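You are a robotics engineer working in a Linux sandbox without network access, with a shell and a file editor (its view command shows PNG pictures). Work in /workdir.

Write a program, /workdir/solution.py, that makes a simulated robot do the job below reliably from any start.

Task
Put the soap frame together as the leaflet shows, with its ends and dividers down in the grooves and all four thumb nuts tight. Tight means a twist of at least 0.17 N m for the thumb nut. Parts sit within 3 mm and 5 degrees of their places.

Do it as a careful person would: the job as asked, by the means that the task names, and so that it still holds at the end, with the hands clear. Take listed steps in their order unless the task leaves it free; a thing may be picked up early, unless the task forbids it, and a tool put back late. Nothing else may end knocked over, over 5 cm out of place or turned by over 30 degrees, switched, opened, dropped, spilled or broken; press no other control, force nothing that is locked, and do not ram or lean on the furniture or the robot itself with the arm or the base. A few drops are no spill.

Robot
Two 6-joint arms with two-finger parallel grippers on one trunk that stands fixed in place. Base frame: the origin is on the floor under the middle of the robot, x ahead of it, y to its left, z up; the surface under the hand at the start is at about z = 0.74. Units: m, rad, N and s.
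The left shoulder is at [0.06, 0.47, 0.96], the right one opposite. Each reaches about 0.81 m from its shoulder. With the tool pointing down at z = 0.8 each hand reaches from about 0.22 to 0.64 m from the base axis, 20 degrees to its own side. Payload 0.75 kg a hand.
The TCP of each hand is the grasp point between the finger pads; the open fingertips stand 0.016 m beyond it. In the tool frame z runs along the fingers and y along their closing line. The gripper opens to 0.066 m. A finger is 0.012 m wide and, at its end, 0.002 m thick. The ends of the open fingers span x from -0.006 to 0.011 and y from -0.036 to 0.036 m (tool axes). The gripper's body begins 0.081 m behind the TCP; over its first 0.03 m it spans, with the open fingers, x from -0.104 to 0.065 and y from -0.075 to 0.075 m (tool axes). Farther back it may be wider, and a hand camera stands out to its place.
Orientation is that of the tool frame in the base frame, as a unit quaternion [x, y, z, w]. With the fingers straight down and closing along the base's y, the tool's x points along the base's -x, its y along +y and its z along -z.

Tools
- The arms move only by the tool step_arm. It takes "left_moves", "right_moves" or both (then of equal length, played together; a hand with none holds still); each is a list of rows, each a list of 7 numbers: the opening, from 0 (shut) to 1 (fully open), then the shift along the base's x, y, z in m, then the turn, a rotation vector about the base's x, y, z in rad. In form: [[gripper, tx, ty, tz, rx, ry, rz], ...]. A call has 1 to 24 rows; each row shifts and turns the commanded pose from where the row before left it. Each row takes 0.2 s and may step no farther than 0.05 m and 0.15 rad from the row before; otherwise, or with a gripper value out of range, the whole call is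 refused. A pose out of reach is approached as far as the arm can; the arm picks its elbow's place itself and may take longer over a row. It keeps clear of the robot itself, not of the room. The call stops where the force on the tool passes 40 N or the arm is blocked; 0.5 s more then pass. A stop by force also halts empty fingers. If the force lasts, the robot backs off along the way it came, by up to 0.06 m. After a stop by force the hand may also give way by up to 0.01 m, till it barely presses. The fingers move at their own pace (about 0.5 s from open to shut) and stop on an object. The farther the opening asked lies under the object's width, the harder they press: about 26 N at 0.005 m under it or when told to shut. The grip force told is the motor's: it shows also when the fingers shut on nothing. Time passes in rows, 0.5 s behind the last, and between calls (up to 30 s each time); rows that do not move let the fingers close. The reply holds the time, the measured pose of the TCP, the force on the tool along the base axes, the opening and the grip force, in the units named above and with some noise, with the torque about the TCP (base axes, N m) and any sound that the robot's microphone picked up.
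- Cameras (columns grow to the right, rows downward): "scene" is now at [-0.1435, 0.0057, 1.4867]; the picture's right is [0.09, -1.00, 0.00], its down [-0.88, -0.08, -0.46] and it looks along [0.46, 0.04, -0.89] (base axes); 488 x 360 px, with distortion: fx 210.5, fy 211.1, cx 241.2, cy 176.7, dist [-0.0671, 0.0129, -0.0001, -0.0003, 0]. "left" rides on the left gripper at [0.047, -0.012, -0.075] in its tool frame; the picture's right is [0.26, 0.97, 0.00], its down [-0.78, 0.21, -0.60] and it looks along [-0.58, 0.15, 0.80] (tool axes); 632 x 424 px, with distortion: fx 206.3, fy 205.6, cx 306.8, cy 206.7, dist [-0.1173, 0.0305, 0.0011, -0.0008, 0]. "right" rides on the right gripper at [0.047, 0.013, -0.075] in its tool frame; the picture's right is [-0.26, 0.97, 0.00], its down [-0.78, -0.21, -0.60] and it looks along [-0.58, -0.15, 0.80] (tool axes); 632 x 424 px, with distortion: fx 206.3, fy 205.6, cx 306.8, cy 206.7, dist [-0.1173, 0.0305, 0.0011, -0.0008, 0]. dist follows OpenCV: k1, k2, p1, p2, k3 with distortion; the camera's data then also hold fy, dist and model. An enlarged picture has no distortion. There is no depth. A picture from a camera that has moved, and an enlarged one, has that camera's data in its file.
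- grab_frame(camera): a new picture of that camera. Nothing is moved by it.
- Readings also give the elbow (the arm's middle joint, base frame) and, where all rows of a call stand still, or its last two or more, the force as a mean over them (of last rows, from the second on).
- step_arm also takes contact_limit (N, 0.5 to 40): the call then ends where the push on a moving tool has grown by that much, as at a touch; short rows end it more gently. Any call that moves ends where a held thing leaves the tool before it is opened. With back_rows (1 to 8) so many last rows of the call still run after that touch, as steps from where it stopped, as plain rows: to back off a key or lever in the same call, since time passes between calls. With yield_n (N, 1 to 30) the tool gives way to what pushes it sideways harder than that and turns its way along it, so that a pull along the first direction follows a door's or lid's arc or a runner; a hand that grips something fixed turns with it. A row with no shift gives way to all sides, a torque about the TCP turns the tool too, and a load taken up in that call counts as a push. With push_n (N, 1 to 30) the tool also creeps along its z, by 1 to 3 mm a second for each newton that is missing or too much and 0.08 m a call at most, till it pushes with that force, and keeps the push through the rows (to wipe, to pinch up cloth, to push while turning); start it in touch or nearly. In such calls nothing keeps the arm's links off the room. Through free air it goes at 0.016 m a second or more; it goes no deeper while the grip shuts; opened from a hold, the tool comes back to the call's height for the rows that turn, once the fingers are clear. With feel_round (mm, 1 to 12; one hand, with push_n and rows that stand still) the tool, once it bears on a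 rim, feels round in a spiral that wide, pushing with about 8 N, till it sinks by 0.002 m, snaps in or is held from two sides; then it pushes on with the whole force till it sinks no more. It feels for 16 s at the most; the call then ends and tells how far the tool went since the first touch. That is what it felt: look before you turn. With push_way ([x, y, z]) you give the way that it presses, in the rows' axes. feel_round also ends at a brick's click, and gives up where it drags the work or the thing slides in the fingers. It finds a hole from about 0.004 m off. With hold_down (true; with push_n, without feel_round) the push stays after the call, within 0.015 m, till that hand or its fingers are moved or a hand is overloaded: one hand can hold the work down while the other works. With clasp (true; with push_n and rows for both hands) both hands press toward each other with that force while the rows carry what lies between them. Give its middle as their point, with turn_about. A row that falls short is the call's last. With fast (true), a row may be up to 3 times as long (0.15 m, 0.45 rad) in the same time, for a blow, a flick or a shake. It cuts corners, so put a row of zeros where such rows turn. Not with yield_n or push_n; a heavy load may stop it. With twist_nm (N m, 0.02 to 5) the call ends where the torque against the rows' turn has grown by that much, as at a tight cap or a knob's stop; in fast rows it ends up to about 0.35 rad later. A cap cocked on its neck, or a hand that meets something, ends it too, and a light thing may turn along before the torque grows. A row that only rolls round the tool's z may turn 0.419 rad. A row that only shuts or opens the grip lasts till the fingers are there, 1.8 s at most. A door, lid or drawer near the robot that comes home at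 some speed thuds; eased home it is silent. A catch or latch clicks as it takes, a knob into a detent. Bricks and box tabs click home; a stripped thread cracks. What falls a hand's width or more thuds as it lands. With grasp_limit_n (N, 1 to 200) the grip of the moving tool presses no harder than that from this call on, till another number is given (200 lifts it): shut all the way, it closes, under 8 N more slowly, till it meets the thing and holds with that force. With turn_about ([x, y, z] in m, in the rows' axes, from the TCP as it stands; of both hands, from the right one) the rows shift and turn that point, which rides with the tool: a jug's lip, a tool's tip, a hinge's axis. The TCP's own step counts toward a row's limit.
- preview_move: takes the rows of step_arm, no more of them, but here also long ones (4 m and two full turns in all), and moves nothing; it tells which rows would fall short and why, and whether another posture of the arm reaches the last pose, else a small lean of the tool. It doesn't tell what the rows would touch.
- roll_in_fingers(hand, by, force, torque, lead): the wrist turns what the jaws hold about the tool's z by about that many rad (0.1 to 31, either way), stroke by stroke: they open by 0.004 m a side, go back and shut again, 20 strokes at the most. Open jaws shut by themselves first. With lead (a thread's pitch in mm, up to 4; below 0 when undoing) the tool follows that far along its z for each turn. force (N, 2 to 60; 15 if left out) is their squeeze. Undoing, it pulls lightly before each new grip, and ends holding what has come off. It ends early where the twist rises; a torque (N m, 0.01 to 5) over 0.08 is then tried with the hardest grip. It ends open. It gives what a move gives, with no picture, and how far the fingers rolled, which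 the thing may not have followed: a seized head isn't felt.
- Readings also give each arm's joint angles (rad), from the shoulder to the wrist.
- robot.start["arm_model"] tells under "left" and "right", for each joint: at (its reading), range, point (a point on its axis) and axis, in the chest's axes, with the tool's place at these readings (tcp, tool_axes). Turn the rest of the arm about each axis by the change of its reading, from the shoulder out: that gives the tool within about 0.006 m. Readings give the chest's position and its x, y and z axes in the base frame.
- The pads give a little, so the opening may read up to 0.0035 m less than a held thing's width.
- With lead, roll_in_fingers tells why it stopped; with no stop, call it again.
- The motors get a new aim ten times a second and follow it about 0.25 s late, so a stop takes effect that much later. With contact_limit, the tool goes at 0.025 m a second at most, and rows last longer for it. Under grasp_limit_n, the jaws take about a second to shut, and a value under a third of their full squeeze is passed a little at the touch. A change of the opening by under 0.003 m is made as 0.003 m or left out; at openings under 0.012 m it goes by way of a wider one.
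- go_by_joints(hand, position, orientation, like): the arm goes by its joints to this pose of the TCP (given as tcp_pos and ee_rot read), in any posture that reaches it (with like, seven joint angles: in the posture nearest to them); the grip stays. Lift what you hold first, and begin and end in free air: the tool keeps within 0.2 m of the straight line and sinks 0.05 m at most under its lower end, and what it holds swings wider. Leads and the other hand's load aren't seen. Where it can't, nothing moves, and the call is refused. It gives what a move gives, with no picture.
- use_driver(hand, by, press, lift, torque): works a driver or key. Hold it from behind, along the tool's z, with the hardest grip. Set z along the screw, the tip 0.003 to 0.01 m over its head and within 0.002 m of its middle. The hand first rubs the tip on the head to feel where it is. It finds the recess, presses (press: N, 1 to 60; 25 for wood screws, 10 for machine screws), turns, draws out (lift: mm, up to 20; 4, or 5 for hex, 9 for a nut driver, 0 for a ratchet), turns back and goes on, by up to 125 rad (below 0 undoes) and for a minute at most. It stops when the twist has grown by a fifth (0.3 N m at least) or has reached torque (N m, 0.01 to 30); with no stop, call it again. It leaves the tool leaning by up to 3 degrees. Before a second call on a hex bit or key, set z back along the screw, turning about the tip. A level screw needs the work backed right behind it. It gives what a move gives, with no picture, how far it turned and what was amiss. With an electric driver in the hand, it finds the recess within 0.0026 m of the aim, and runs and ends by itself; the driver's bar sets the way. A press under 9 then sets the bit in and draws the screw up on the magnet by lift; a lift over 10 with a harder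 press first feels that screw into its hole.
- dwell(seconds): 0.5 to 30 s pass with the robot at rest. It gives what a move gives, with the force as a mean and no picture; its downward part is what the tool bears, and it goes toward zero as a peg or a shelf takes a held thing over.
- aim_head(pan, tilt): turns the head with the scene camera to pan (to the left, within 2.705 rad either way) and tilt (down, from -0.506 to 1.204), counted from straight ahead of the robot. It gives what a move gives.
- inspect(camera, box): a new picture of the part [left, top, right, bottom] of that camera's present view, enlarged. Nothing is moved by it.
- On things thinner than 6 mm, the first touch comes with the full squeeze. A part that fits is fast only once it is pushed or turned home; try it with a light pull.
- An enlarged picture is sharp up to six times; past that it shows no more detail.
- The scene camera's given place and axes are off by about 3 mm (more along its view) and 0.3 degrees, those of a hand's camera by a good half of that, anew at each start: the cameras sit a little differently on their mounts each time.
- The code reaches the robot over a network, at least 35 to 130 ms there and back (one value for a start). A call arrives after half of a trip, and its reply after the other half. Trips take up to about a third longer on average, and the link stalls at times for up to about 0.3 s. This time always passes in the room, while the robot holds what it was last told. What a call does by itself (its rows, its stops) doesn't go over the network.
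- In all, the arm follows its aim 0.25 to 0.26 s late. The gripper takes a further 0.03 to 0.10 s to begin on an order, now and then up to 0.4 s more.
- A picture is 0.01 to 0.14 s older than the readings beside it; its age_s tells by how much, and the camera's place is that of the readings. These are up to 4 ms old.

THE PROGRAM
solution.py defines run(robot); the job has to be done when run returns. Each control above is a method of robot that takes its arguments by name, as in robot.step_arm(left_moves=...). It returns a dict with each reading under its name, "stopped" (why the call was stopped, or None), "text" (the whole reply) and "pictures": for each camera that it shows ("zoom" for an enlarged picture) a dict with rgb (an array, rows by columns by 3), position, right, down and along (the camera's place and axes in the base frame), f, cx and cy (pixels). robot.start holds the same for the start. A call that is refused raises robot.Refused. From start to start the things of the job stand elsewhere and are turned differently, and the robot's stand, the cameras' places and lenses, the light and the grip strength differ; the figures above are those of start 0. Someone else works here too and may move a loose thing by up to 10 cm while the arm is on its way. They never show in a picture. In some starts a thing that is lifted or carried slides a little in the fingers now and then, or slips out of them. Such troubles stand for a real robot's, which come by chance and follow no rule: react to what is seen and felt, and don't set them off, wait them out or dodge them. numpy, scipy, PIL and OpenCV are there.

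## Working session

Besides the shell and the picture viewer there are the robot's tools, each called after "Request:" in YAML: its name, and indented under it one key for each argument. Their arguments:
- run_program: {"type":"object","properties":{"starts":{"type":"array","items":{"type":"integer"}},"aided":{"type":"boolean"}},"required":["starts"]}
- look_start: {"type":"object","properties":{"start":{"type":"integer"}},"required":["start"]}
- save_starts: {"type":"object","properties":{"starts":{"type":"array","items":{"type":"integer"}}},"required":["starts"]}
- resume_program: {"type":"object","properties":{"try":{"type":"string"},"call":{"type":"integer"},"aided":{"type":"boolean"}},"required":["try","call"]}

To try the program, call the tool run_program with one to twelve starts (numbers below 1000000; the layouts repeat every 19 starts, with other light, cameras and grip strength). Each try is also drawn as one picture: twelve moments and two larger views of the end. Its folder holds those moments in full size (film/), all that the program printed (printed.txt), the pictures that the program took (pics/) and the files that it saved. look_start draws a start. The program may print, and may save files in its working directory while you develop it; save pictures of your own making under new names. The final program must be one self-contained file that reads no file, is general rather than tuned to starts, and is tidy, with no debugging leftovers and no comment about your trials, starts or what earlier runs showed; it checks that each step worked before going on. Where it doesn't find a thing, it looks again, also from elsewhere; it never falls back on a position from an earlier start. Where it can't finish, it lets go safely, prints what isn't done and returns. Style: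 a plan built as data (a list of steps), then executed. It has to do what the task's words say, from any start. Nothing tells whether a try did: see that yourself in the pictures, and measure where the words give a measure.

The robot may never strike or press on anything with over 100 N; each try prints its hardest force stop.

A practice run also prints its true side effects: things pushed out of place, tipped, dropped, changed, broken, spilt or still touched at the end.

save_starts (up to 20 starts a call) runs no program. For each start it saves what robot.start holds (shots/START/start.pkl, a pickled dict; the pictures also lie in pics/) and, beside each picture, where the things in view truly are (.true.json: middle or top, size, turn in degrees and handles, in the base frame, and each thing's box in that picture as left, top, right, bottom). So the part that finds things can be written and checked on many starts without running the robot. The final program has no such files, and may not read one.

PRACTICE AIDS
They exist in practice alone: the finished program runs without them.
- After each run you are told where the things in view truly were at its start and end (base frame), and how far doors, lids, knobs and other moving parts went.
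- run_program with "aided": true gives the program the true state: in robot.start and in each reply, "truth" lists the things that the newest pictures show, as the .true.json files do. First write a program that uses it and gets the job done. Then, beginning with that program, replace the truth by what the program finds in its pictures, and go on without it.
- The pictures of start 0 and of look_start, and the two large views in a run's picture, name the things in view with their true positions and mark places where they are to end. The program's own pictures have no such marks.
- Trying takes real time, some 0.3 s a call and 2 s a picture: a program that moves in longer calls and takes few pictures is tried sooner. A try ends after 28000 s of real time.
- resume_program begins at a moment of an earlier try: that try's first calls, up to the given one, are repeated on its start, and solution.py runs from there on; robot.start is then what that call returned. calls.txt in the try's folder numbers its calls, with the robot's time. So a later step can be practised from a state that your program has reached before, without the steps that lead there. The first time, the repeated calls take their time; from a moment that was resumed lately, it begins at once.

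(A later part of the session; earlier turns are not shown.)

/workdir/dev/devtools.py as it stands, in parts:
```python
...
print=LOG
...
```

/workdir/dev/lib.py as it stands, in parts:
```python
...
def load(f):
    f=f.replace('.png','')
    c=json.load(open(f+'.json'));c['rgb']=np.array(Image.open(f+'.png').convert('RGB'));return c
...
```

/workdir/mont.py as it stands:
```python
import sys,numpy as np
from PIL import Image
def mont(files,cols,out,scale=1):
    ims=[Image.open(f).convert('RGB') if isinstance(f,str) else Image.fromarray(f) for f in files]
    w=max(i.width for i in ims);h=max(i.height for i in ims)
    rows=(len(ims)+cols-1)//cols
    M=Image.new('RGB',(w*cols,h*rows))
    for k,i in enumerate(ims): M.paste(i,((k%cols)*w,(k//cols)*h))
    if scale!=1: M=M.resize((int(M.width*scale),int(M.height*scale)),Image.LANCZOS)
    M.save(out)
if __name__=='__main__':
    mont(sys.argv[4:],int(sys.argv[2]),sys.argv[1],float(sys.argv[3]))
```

```bash
cd /workdir; cut -c1-150 runs/015_start12/detail.txt | tr -s ' '; echo; cut -c1-150 runs/015_start17/detail.txt | tr -s ' '| sed -n '/== 3/,$p' | head -40
```

```text
== 0 find_kit call 0 real 0 cpu 1
left error [-0.8 -4.4 1.8 -2.4 -0.9 0.9] 0.93
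right error [ 2.8 -2.4 -0.1 -4. 0. -3.1] 0.96
10 survey lost [] leaflet [751.9 209.2] -86
bo[452.1 238.9 749. ]y-90t0s0.98 ba[411.4 236.1 749. ]y81t0s0.92 si[411.5 565.2 749. ]y-80t0s0.98 si[597.5 563.6 749. ]y134t0s0.91 nu[562.7 108.1 749.
== 1 place first side call 10 real 18 cpu 9
10 t17 pick left 1 (0,0)
12 look l derr [ 0.4 3.6 -1. 0.3 0.5 1.6] sh 0.99 side:0.99
14 look l derr [-0.4 1. -0.1 0.1 0. 0.2] sh 0.93 side:0.91
22 t31 insert left 0 (-0,-0)
27 look l derr [-0.4 -2.9 0.8 -0.3 -0.3 -1. ] sh 0.92 pads:[ 0.1 0.4 -0.3 0.4 0.2 0.2]0.94
31 look l derr [-0.1 0. -0.1 -0. -0.1 0.2] sh 0.92 pads:[ 0.1 0.4 -0.3 0.4 0.2 0.2]0.93
37 settled in 5 [-0.5 -0.6 76. -0.5 -0.1 -0.2] sunk [ 0.6 0.8 69.1 0.3 -0.5 -0.2]
40 look l derr [-0.1 -0. -0.1 0. 0.2 -0.1] sh 0.90 pads:[ 0.1 0.4 -0.3 0.3 0.2 0.2]0.90
40 seen [ 0.9 0.9 69. 0.4 -0.6 -0.3]
41 down [-0.6 0.3 49.6 -0.1 0.1 -0.1]
42 down [-0.6 0.3 30.5 -0.1 0.1 -0.2]
43 down [-0.8 0.4 11.2 -0.1 0.1 -0.4]
44 down [-0.8 -0.3 -0.1 -0.1 0.1 -0.4]
== 2 place second side call 48 real 56 cpu 11
48 t55 pick left 1 (0,0)
51 look l derr [-0.3 3.6 -1.2 0.1 0. -0.3] sh 0.91 side:0.97
53 look l derr [-0.2 0.4 1.4 -0.1 -0.4 0.3] sh 0.90 side:0.94
58 t70 insert left 1 (0,0)
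65 look l derr [ 0.8 -5. -0.6 0. 0.2 0.2] sh 0.91 pads:[-0.2 0.4 -1.2 1. 0.2 0.1]0.89
69 look l derr [ 0.1 0.3 -0.2 0. 0. -0. ] sh 0.90 pads:[-0.2 0.4 -1.3 1. 0.2 0.1]0.89
73 settled in 3 [ 0.5 0.9 76.5 0.7 -0.2 0.1] sunk [-0.8 -0.6 67.8 -0.1 0.4 -0.1]
76 look l derr [-0.1 -0. 0.2 0. 0. 0.2] sh 0.90 pads:[-0.2 0.4 -1.3 0.9 0.1 0.1]0.89
76 seen [-0.9 -0.6 68.1 -0.1 0.3 0.1]
77 down [ 0.4 -0. 48.1 -0.2 0.2 -0.1]
78 down [ 0.6 -0.1 28.3 -0.1 0.1 -0.2]
79 down [ 1. -0.6 8.2 -0.3 0.1 -0.3]
80 down [ 0.6 -0.3 -0.2 -0.1 0.1 -0.3]
== 3 place first end call 84 real 100 cpu 13
84 t96 pick left 1 (0,0)
86 look l derr [ 0.5 0.2 0.6 0.2 -0.4 -0.7] sh 0.96 end:1.00
88 look l derr [-0.1 0.1 0.5 -0. 0. 0.3] sh 0.95 end:1.00
94 t109 insert left 1 (-0,0)
98 look l derr [ 0.3 0. -0.7 -0.3 0.2 -0.2] sh 0.94 side:0.96 side:0.98 pads:[ 0.5 0.8 1. 0.7 -0.3 0.2]0.84
102 look l derr [-0. -0.1 -0.2 0.1 0.1 0.2] sh 0.93 side:0.96 side:0.98 pads:[ 0.5 0.8 1.4 0.7 -0.2 0.3]0.86
109 settled in 6 [ 0.7 -1. 64.6 -0.3 -0.1 0.1] sunk [-2.1 0.7 53.7 0.3 1.2 0.1]
112 look l derr [ 0.7 0.8 -0. -0.2 0.2 -0. ] sh 0.92 side:0.97 side:0.89 pads:[0.4 1. 2.7 0.6 0.4 0.2]0.94
112 seen [-1.6 0.9 52.5 0.4 2. 0.3]
113 down [ 0.5 -0.5 32.4 0.1 0.4 0.2]
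114 down [ 0.2 -0.2 11.7 0.1 0.4 0.1]
115 down [ 0.4 -0.4 -2. -0. 0.2 0.1]
== 4 place second end call 119 real 138 cpu 16
119 t128 pick left 2 (0,0)
123 look l derr [-0.7 -0.3 1.2 0.1 -0. -0.5] sh 0.92 end:0.98
125 look l derr [ 0.5 -0.1 -0.4 0. -0. 0.4] sh 0.94 end:0.93
132 t145 insert left 1 (0,-0)
136 look l derr [-1.2 -0.1 -1. 0.1 -0.2 0.1] sh 0.94 side:0.97 side:0.97 pads:[-0.7 0.6 0.8 0. 0.1 0.3]0.91
140 look l derr [-0.5 0.3 0. -0. 0. 0.2] sh 0.94 side:0.96 side:0.97 pads:[-0.7 0.6 1.1 0. -0. 0.3]0.88
144 settled in 3 [ 1.3 -0.3 63.8 -0.2 -0.7 0.1] sunk [-1.5 0. 54.6 -0. 0.6 -0.1]
147 look l derr [ 0.8 0.1 -0. 0.1 0.2 0.1] sh 0.95 side:0.97 side:0.96 pads:[-0.7 0.8 1.9 0. 0.6 0.3]0.92
147 seen [-1.3 0.1 53.8 0.1 1.4 0.2]
148 down [-0.3 -0.4 33.2 0.1 0.1 -0.3]
149 down [-0.4 -0.8 12.6 -0. 0.1 -0.3]
150 down [-0.3 -0.6 -2.1 -0. 0.1 -0.3]
== 5 place first divider call 154 real 180 cpu 19
154 t165 pick left 2 (0,12)
156 look l derr [-0.3 -0.4 -1. -0.1 -0.3 -0.8] sh 0.92 divider:0.95
158 look l derr [ 0.1 0.9 0.8 -0.3 -0. 0.1] sh 0.89 divider:0.81
167 t182 insert left 1 (-2,12)
173 look l derr [ 0.8 -0.7 0.1 0.1 0.3 0.4] sh 0.91 side:0.96 side:0.90 pads:[ 0.1 0.5 0. -0. -0.9 -0.2]0.97
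177 look l derr [ 0.1 0.3 -0.4 -0.2 0. 0.1] sh 0.90 side:0.95 side:0.91 pads:[ 0. 0.5 0.2 0.1 -0.9 -0.2]0.97
179 settled in 1 [ 1.1 -0.5 63.5 -0.1 -0.1 0.1] sunk [-0.9 0.8 53.7 0.2 0.9 -0. ]
182 look l derr [ 0.2 -0. -0.2 0. 0. 0.2] sh 0.87 side:0.94 side:0.89 pads:[-0. 0.6 0.6 0.2 -0.6 -0.3]0.88
182 seen [-0.7 0.8 53.1 0.3 1.2 0.4]
183 down [ 1.5 -0.2 32.3 -0.2 0. 0.2]
184 down [ 0.7 -0.4 11.8 -0.1 0. 0.1]
185 down [ 0.9 -0.4 -2.2 -0.1 0. 0.1]
== 6 place second divider call 189 real 226 cpu 23
189 t203 pick right 12 (-28,-48)
192 look r derr [ 7.9 7.8 5.7 2.1 -2.6 4. ] sh 0.85 divider:0.98
194 look r derr [ 0.1 0.6 0.3 0.2 -0.1 0.3] sh 0.85 divider:0.91
201 t223 hand_over right 8 (10,12)
204 look r derr [-12.4 -4.2 -11.1 -0.7 4. -2.4] sh 0.94 pads:[-1.1 0.4 -1.3 1.3 -0.1 -0.1]0.88
206 look l derr [ 0.3 2.4 4.5 0.5 0. -0.2] sh 0.91 hand:0.66 pads:[-1. 0.4 -1.1 1.2 0.1 -0.1]0.66
210 look l derr [-0.1 0.6 0.2 0.1 -0.1 0.2] sh 0.90 hand:0.61 pads:[-1. 0.4 -1.1 1.1 0.4 -0. ]0.61
217 t244 insert left 2 (9,12)
224 look l derr [-0.8 -2.5 -4.6 -0.5 0. -0.2] sh 0.87 side:0.89 side:0.86 pads:[-0.6 0.8 1.2 0.5 -2.1 0.1]0.92
228 look l derr [-0.2 -0.3 -0.9 -0. -0.1 0.1] sh 0.86 side:0.89 side:0.84 pads:[-0.7 0.8 0.8 0.5 -2.1 0. ]0.87
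234 settled in 5 [ 1.2 -1.1 66. -0.1 -0.5 0.2] sunk [-1.8 -0.4 55.2 0.3 0.8 0.2]
237 look l derr [-0.2 0. 0.1 -0. -0. 0.1] sh 0.86 side:0.91 side:0.84 pads:[-0.7 0.8 0.8 0.5 -2.1 0. ]0.90
237 seen [-1.9 -0.3 55.4 0.2 0.8 0.3]
238 down [ 7. 0.2 43.6 -0.5 -1.2 0.4]
239 down [ 9.8 -0.1 35.3 -0.9 -1.9 0.5]
240 down [ 9.8 -0.4 33.4 -0.9 -2. 0.5]
244 place second divider: the divider is not seen where it was thought to be
253 survey lost [] leaflet [751.9 209.2] -86
bo[452.1 238.9 749. ]y-90t0s0.99 ba[411.3 236.6 749. ]y81t0s0.98 nu[562.9 108.1 749. ]y53t0s0.94 nu[603.5 158.1 749. ]y-23t0s0.92 nu[595. -74.8 749. 
253 t0 insert left 2 (9,14)
257 look l derr [ 0.1 0.4 0.4 -0. 0.1 -0.2] sh 0.87 side:0.89 side:0.88 pads:[-4.2 0.8 -0.6 0.4 21.5 0.1]0.71
261 look l derr [-0.8 0.7 -0.7 0.3 -0.3 0.1] sh 0.85 side:0.88 side:0.92 pads:[-3.1 0.5 -0.3 -0. 25.1 -0.2]0.80
263 settled in 1 [ 0.8 -0.6 64.1 -0.2 -0.1 0. ] sunk [-1. 0.7 54. 0.6 0.9 0.1]
266 look l derr [-0.1 -0.1 0.2 0.1 -0.2 0.1] sh 0.84 side:0.86 side:0.93 pads:[-3. 0.5 -0.5 0. 25.2 -0.2]0.80
266 seen [-1.1 0.9 54.4 0.6 0.8 0.3]
267 down [ 1.2 -0.1 34. 0.2 -0.1 -0.1]
268 down [ 0.6 0.6 13.3 0.1 -0.1 0. ]
269 down [ 0.5 0.7 -1.9 0.2 -0. 0.4]
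== 7 place third divider call 273 real 351 cpu 32
273 t295 pick right 13 (-28,-48)
276 look r derr [12.5 3.6 10.8 0.6 -3.9 2.5] sh 0.86 divider:1.00
278 look r derr [ 0.5 0.8 -0.5 0.5 -0.1 0.4] sh 0.86 divider:0.92
283 t313 hand_over right 8 (0,24)
286 look r derr [-14. -3.7 -10.1 -0.5 4.4 -2.4] sh 0.92 pads:[-0.6 0.3 0.2 0.4 -0.5 -0.6]0.90
288 look l derr [ 2.5 2.7 5.7 0.1 0.5 -0. ] sh 0.91 hand:0.71 pads:[-0.5 0.3 0.4 0.4 -0.3 -0.7]0.71
290 look l derr [-0. 0.6 -0.1 0.1 0. 0.2] sh 0.95 hand:0.98 pads:[-0.5 0.3 0.4 0.3 -0.3 -0.6]0.98
298 t331 insert left 2 (0,24)
305 look l derr [-1.3 -4.4 -5.4 -0.2 -0. -0.2] sh 0.86 side:0.95 side:0.85 pads:[-2.6 0.6 -0.1 0. -0.2 -0.1]0.87
309 look l derr [ 0.3 -0.3 0.3 0. 0.1 0. ] sh 0.88 side:0.96 side:0.87 pads:[-2.4 0.7 -0.1 -0. 0.1 -0.2]0.92
311 settled in 1 [ 1.2 -0.2 64.5 0.1 -0.3 0.1] sunk [-0.4 0.4 57. 0.4 0.4 0.1]
314 look l derr [-0. 0. 0.5 -0.1 -0.1 0. ] sh 0.87 side:0.97 side:0.89 pads:[-2.4 0.7 0.4 0.1 0.2 -0.2]0.88
314 seen [-0.6 0.3 57.1 0.3 0.5 0.2]
315 down [ 0.3 -0.1 36.6 0.1 0.2 0.1]
316 down [ 0.6 -0.1 16.3 0.1 0.1 0.2]
317 down [ 1.3 -0.1 -1.2 0. -0.1 0.1]
== 8 place first nut call 321 real 419 cpu 37
321 t355 pick left 3 (-1,-20)
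327 look l derr [-0.7 1.3 1.4 0.8 -0.6 -0. ] sh 0.91 nut:0.78
331 look l derr [-0.1 1.6 0.1 0. -0.3 0.1] sh 0.91 nut:0.80
336 t370 insert left 1 (-1,-20)
340 look l derr [ 1.5 -0.7 2.2 -0.6 0.9 -0.2] sh 0.84 pads:[ 0.4 0.2 -0.1 0.7 0.4 -0.3]0.68
344 look l derr [-0.6 0.8 -0.5 -0.2 -0.4 0.1] sh 0.79 pads:[ 0.4 0.2 -0. 0.8 0.4 -0.4]0.66
347 settled in 2 [ 0.8 1. 19.5 0.5 -0.8 -0.5] sunk [-1.1 -0.9 8.7 -0.7 -0.3 -0.6]
350 look l derr [ 0.4 0.5 -0.3 -0.2 -0. -0. ] sh 0.76 pads:[ 0.4 0.2 -0.1 1. 0.8 -0.6]0.64
350 seen [-1.3 -0.8 8.5 -1. -0. -0.6]

== 3 place first end call 101 real 120 cpu 18
101 t100 pick left 2 (0,0)
103 look l derr [-3.7 0.9 2.4 -0.3 0.4 -0.8] sh 0.96 end:1.00
105 look l derr [-0.5 0.1 -1.6 0.1 0. 0.4] sh 0.94 end:1.00
110 t114 insert left 1 (2,-0)
114 look l derr [ 3.8 0.3 0.7 -0.2 -0.2 -0.2] sh 0.83 side:0.95 side:0.87 pads:[ 9. 0.6 3.9 -0.3 4.3 -0.3]0.74
118 look l derr [ 0.5 -1. 0.6 0.1 -0.1 -0. ] sh 0.83 side:0.95 side:0.83 pads:[ 9.1 0.9 5.3 -0.2 4.2 -0.5]0.64
127 settled in 8 [ 0.2 0.5 62.1 0.1 0.4 -0.1] sunk [ 0.2 -0.7 54.3 -0.5 0.6 0. ]
130 look l derr [-0.2 0.1 0.1 -0.3 -0. -0.1] sh 0.83 side:0.91 side:0.86 pads:[19. 0.9 5.1 0.1 10.8 -1.2]0.71
130 seen [-15. -1.3 54.4 -0.8 6.9 0.6]
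135 look l derr [ 1. 0.5 0.9 0. 0.1 -0.3] sh 0.83 side:0.94 side:0.84 pads:[21.5 1. 6.5 0.5 12.1 -1.7]0.60
144 settled in 8 [ 0.9 -0.5 59.4 0.1 -0. 0.1] sunk [ 0.8 -0. 54.8 -0.4 -0. 0.1]
147 place first end: the end is not seen where it was thought to be
156 survey lost [] leaflet [815.2 112. ] -102
bo[469.8 188.3 749. ]y-90t0s1.00 ba[442.7 225.8 749. ]y162t0s0.96 nu[354. 69.3 749. ]y-38t0s1.00 nu[ 577.5 -200.4 749. ]y120t0s0.97 nu[592.2 -65.3 
156 t0 insert left 3 (21,-12)
160 place first end: the end is not seen where it was thought to be
169 survey lost [] leaflet [815.2 112. ] -102
bo[469.8 188.3 749. ]y-90t0s1.00 ba[442.6 225.7 749. ]y162t0s0.97 nu[354. 69.3 749. ]y-38t0s1.00 nu[ 577.4 -200.4 749. ]y120t0s0.95 nu[592.1 -65.3 
169 t0 insert left 2 (21,-12)
173 place first end: the end is not seen where it was thought to be
182 survey lost [] leaflet [815.2 112. ] -102
bo[469.8 188.3 749. ]y-90t0s1.00 ba[442.7 225.7 749. ]y162t0s0.98 nu[354. 69.2 749. ]y-38t0s1.00 nu[ 577.5 -200.4 749. ]y120t0s0.93 nu[592.1 -65.3 
182 t0 insert left 2 (21,-12)
186 place first end: the end is not seen where it was thought to be
195 survey lost [] leaflet [815.2 112. ] -102
bo[469.8 188.3 749. ]y-90t0s1.00 ba[442.8 225.7 749. ]y162t0s0.98 nu[354. 69.3 749. ]y-38t0s1.00 nu[ 577.4 -200.4 749. ]y120t0s0.93 nu[592.1 -65.3 
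195 t0 insert left 2 (21,-12)
199 place first end: the end is not seen where it was thought to be
208 survey lost [] leaflet [815.2 112. ] -102
bo[469.8 188.3 749. ]y-90t0s1.00 ba[442.8 225.6 749. ]y162t0s0.98 nu[354. 69.3 749. ]y-38t0s1.00 nu[ 577.5 -200.4 749. ]y120t0s0.93 nu[592.1 -65.3 
208 t0 insert left 2 (21,-12)
212 place first end: the end is not seen where it was thought to be
```

```bash
cd /workdir && cut -c1-150 runs/015_start4/detail.txt | tr -s ' '| sed -n '/== 1/,$p' | head -48; cut -c1-150 runs/015_start17/detail.txt | tr -s ' '| grep pads | head -9; ls runs/015_start17/*.jpg | tr '\n' ' ' | sed 's/runs.015_start17.//g'; python3 mont.py pics/m1.png 3 0.9 runs/015_start17/pics/11[2346]_*.png runs/015_start17/pics/12[89]_*.png; grep -c . runs/015_start17/calls.txt; python3 - <<'EOF'
import pickle
L=pickle.load(open('/workdir/runs/015_start17/log.pkl','rb'))
for e in L:
    if e[1]=='call' and 106<=e[0]<=111: print(e[0],e[2],e[4].get('left_width'),[l for l in e[4]['text'].split('\n') if not l.startswith(('left_','right_','chest','head','time'))])
EOF
```

```text
== 1 place first side call 10 real 19 cpu 9
10 t17 pick left 1 (0,0)
12 look l derr [-2.1 -3.7 -1.8 -0.1 0.1 -0. ] sh 0.97 side:1.00
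14 look l derr [ 0.1 -0.6 -0.3 0. -0.1 -0.3] sh 0.99 side:0.99
20 t30 insert left 1 (-0,-0)
26 look l derr [ 2.2 2.9 1.5 0. 0.3 -0.4] sh 0.93 pads:[ 0.4 0.5 0.2 -0. -0.3 -0.3]0.92
30 look l derr [ 0.2 -0.6 -0.4 -0.2 0. -0.1] sh 0.93 pads:[ 0.4 0.6 0.3 0. -0.4 -0.2]0.93
36 settled in 5 [ 0.2 1.7 77.2 0.6 -0.2 0.1] sunk [-0.6 -1.2 66.7 -0.9 0.2 0.3]
39 look l derr [ 0.1 0.3 -0.1 -0.1 -0. -0.1] sh 0.94 pads:[ 0.4 0.6 0.3 0.2 -0.3 -0.1]0.93
39 seen [-0.6 -0.9 66.6 -0.7 0.1 0.1]
40 down [-0.1 1.2 46.8 -0.1 -0.1 0.1]
41 down [-0.7 0.7 26.8 0. -0.1 -0.1]
42 down [-1.4 1.2 6.6 -0.2 -0.1 0.5]
43 down [-1.2 1. -0.1 -0.2 0. 0.5]
== 2 place second side call 47 real 58 cpu 11
47 t54 pick left 1 (0,0)
49 look l derr [-4.9 0.3 -0.5 0.2 -0.3 -0.1] sh 0.98 side:0.99
51 look l derr [ 0.1 -0. -0.3 -0.5 0.1 -0.5] sh 0.98 side:1.00
58 t66 insert left 1 (-1,0)
64 look l derr [5.3 0.3 0.2 0.8 0.6 1.5] sh 0.94 pads:[ 0.5 0.5 0.6 -0.4 -0.2 -0.2]0.93
68 look l derr [-0.1 -0.5 -0.4 -0.1 -0.1 -0.5] sh 0.94 pads:[ 0.5 0.5 0.4 -0.3 -0.1 -0.2]0.94
77 settled in 8 [ 0.6 1.2 75.4 0.2 0.4 0. ] sunk [ 1. 1.6 72.1 0.7 0.2 0.1]
82 look l derr [ 0.1 -0.3 0.1 0.1 0.1 0. ] sh 0.93 pads:[ 0.5 0.5 0.3 -0.1 -0.6 -0.1]0.91
90 settled in 7 [-1.1 -1.7 81.8 -1.4 -0.3 0.1] sunk [-0.1 0.9 71.8 0. -0.6 0.1]
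95 look l derr [-0.4 0. 0.2 -0.2 -0.2 -0. ] sh 0.93 pads:[ 0.5 0.4 0.2 -0. -0.4 -0. ]0.92
100 settled in 4 [-0.3 -0.7 78. -0.3 0. 0. ] sunk [-0.4 -1.2 72.2 0.1 -0.1 0. ]
105 look l derr [ 0.2 0. -0.2 0. 0. -0. ] sh 0.93 pads:[ 0.5 0.4 -0. 0. -0.5 -0. ]0.92
108 settled in 2 [-2.5 0.3 76. -0.3 0.4 -0. ] sunk [-2.6 -0. 72.4 0. 0.2 0.1]
113 look l derr [ 0.1 0. 0. -0. 0. -0. ] sh 0.93 pads:[ 0.5 0.4 -0.1 0.1 -1. 0. ]0.92
116 settled in 2 [-0.7 -0.3 78.8 -0.9 0.2 -0. ] sunk [-0.4 1.2 72. 0. 0. 0. ]
121 look l derr [-0.1 -0. -0.1 0. 0. 0.1] sh 0.93 pads:[ 0.5 0.5 -0.1 0.2 -1.2 0. ]0.92
124 settled in 2 [ 0.6 -0.3 80.4 -0.9 -0.2 -0.1] sunk [ 1.1 1.6 72.1 0. -0.4 0. ]
129 look l derr [-0.2 0.1 -0. 0.1 -0.1 -0.1] sh 0.94 pads:[ 0.5 0.5 -0.2 0.2 -1. 0. ]0.92
134 settled in 4 [-0.9 -0.4 78.6 -0.8 0.4 -0.1] sunk [-0.4 0.6 72.1 -0.1 0.3 -0.2]
139 look l derr [ 0.1 -0. -0. -0. 0. 0. ] sh 0.94 pads:[ 0.6 0.5 -0.3 0.3 -1.6 0.1]0.93
148 settled in 8 [-0.1 -1.8 77.2 -0.3 -0.1 -0.1] sunk [ 0.2 -1.2 72.1 0.2 -0.2 0. ]
149 place second side: the side does not enter its seat
158 survey lost [] leaflet [761.5 198.2] -85
bo[424.2 143.9 749. ]y-91t0s1.00 ba[374.4 203.2 749. ]y-116t0s0.93 nu[289. -4.1 749. ]y20t0s0.98 nu[ 535.5 -220.6 749. ]y-73t0s0.97 nu[555.5 -78.9 
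158 t0 insert left 1 (-0,2)
162 look l derr [-0.3 0.1 -0. -0. 0.1 0.1] sh 0.93 pads:[ 0.6 0.5 -0.3 0.3 -1.8 0.1]0.91
166 look l derr [ 0. -0.1 -0.1 -0.1 0. -0.2] sh 0.93 pads:[ 0.6 0.5 -0.3 0.3 -1.7 0.1]0.93
169 settled in 2 [-0.5 -1.5 78.6 -0.4 0.4 -0.1] sunk [-0. -0.5 72.1 0.4 0.3 -0.1]
174 look l derr [ 0.3 0. -0.4 0.1 -0.1 0. ] sh 0.93 pads:[ 0.6 0.5 -0.4 0.3 -2.2 0.1]0.94
183 settled in 8 [ 0.1 -1.3 75.1 -0.3 -0.2 0.1] sunk [ 1. 0.5 71.4 0.3 -0.3 0.1]
188 look l derr [-0.4 -0.2 0.3 -0. 0.1 0. ] sh 0.95 pads:[ 0.6 0.5 -0.5 0.4 -2. 0.1]0.95
193 settled in 4 [ 0.6 -1.7 78.8 -0.6 0.5 -0.1] sunk [ 1.7 0.4 70.2 0.5 0.3 0.1]
196 look l derr [-0.1 -0.2 -0.1 -0. 0. -0. ] sh 0.96 pads:[ 0.5 0.5 -0.4 0.5 -1.4 0.2]0.96
37 look l derr [-5.6 2.4 1.3 -0.5 -0.3 -0.6] sh 0.95 pads:[-0.2 0.4 0.1 0.5 0. 0.2]0.92
41 look l derr [ 0.6 0.3 0. 0.1 -0. 0.2] sh 0.93 pads:[-0.2 0.4 0.1 0.5 -0. 0.2]0.90
48 look l derr [-0.4 0.1 -0.2 0.1 0.1 0.1] sh 0.93 pads:[-0.2 0.4 0.2 0.3 -0.8 0.2]0.90
54 look l derr [-0. 0. 0.1 0.1 -0. 0.2] sh 0.92 pads:[ 2.1 0.4 -6.1 0.1 3.5 -0.1]0.87
59 look l derr [-0.1 0.9 -1. 0.3 0. 0.1] sh 0.92 pads:[ 3.3 0.3 -10.4 -0.3 8.7 -0.3]0.89
81 look l derr [-5.1 3. 1.7 -0.7 -0. -1.5] sh 0.88 pads:[ 0.1 0.4 -0.2 -0.4 0.2 0.2]0.86
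85 look l derr [ 0. 0.3 -1.1 0.1 0.2 0.5] sh 0.88 pads:[ 0.1 0.4 -0.1 -0.3 0.2 0.2]0.85
93 look l derr [ 0.1 -0. 0.5 0. -0.2 -0. ] sh 0.87 pads:[ 0. 0.4 -0.2 -0.3 0.2 0.2]0.86
114 look l derr [ 3.8 0.3 0.7 -0.2 -0.2 -0.2] sh 0.83 side:0.95 side:0.87 pads:[ 9. 0.6 3.9 -0.3 4.3 -0.3]0.74
bad147.jpg bad160.jpg bad173.jpg bad186.jpg bad199.jpg bad212.jpg fit0024.jpg fit0026.jpg fit0037.jpg fit0041.jpg fit0048.jpg fit0054.jpg fit0059.jpg fit0068.jpg fit0070.jpg fit0081.jpg fit0085.jpg fit0093.jpg fit0103.jpg fit0105.jpg fit0114.jpg fit0118.jpg fit0130.jpg fit0135.jpg survey0016.jpg survey0022.jpg survey0156.jpg survey0169.jpg survey0182.jpg survey0195.jpg survey0208.jpg 212
106 step_arm 0.0308 ["left joints allow a turn about the tool's z of: [0.873, -5.061]"]
107 step_arm 0.0081 ["left joints allow a turn about the tool's z of: [0.873, -5.061]"]
108 step_arm 0.0081 ["left joints allow a turn about the tool's z of: [0.873, -5.061]"]
109 step_arm 0.0081 ["left joints allow a turn about the tool's z of: [0.873, -5.061]"]
110 step_arm 0.0081 ["left joints allow a turn about the tool's z of: [0.873, -5.061]"]
111 step_arm 0.0081 ["left joints allow a turn about the tool's z of: [1.745, -4.363]"]Traceback (most recent call last):
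  File "/workdir/mont.py", line 12, in <module>
    mont(sys.argv[4:],int(sys.argv[2]),sys.argv[1],float(sys.argv[3]))
    ~~~~^^^^^^^^^^^^^^^^^^^^^^^^^^^^^^^^^^^^^^^^^^^^^^^^^^^^^^^^^^^^^^
  File "/workdir/mont.py", line 4, in mont
    ims=[Image.open(f).convert('RGB') if isinstance(f,str) else Image.fromarray(f) for f in files]
         ~~~~~~~~~~^^^
    fp = builtins.open(filename, "rb")
FileNotFoundError: [Errno 2] No such file or directory: 'runs/015_start17/pics/11[2346]_*.png'
```

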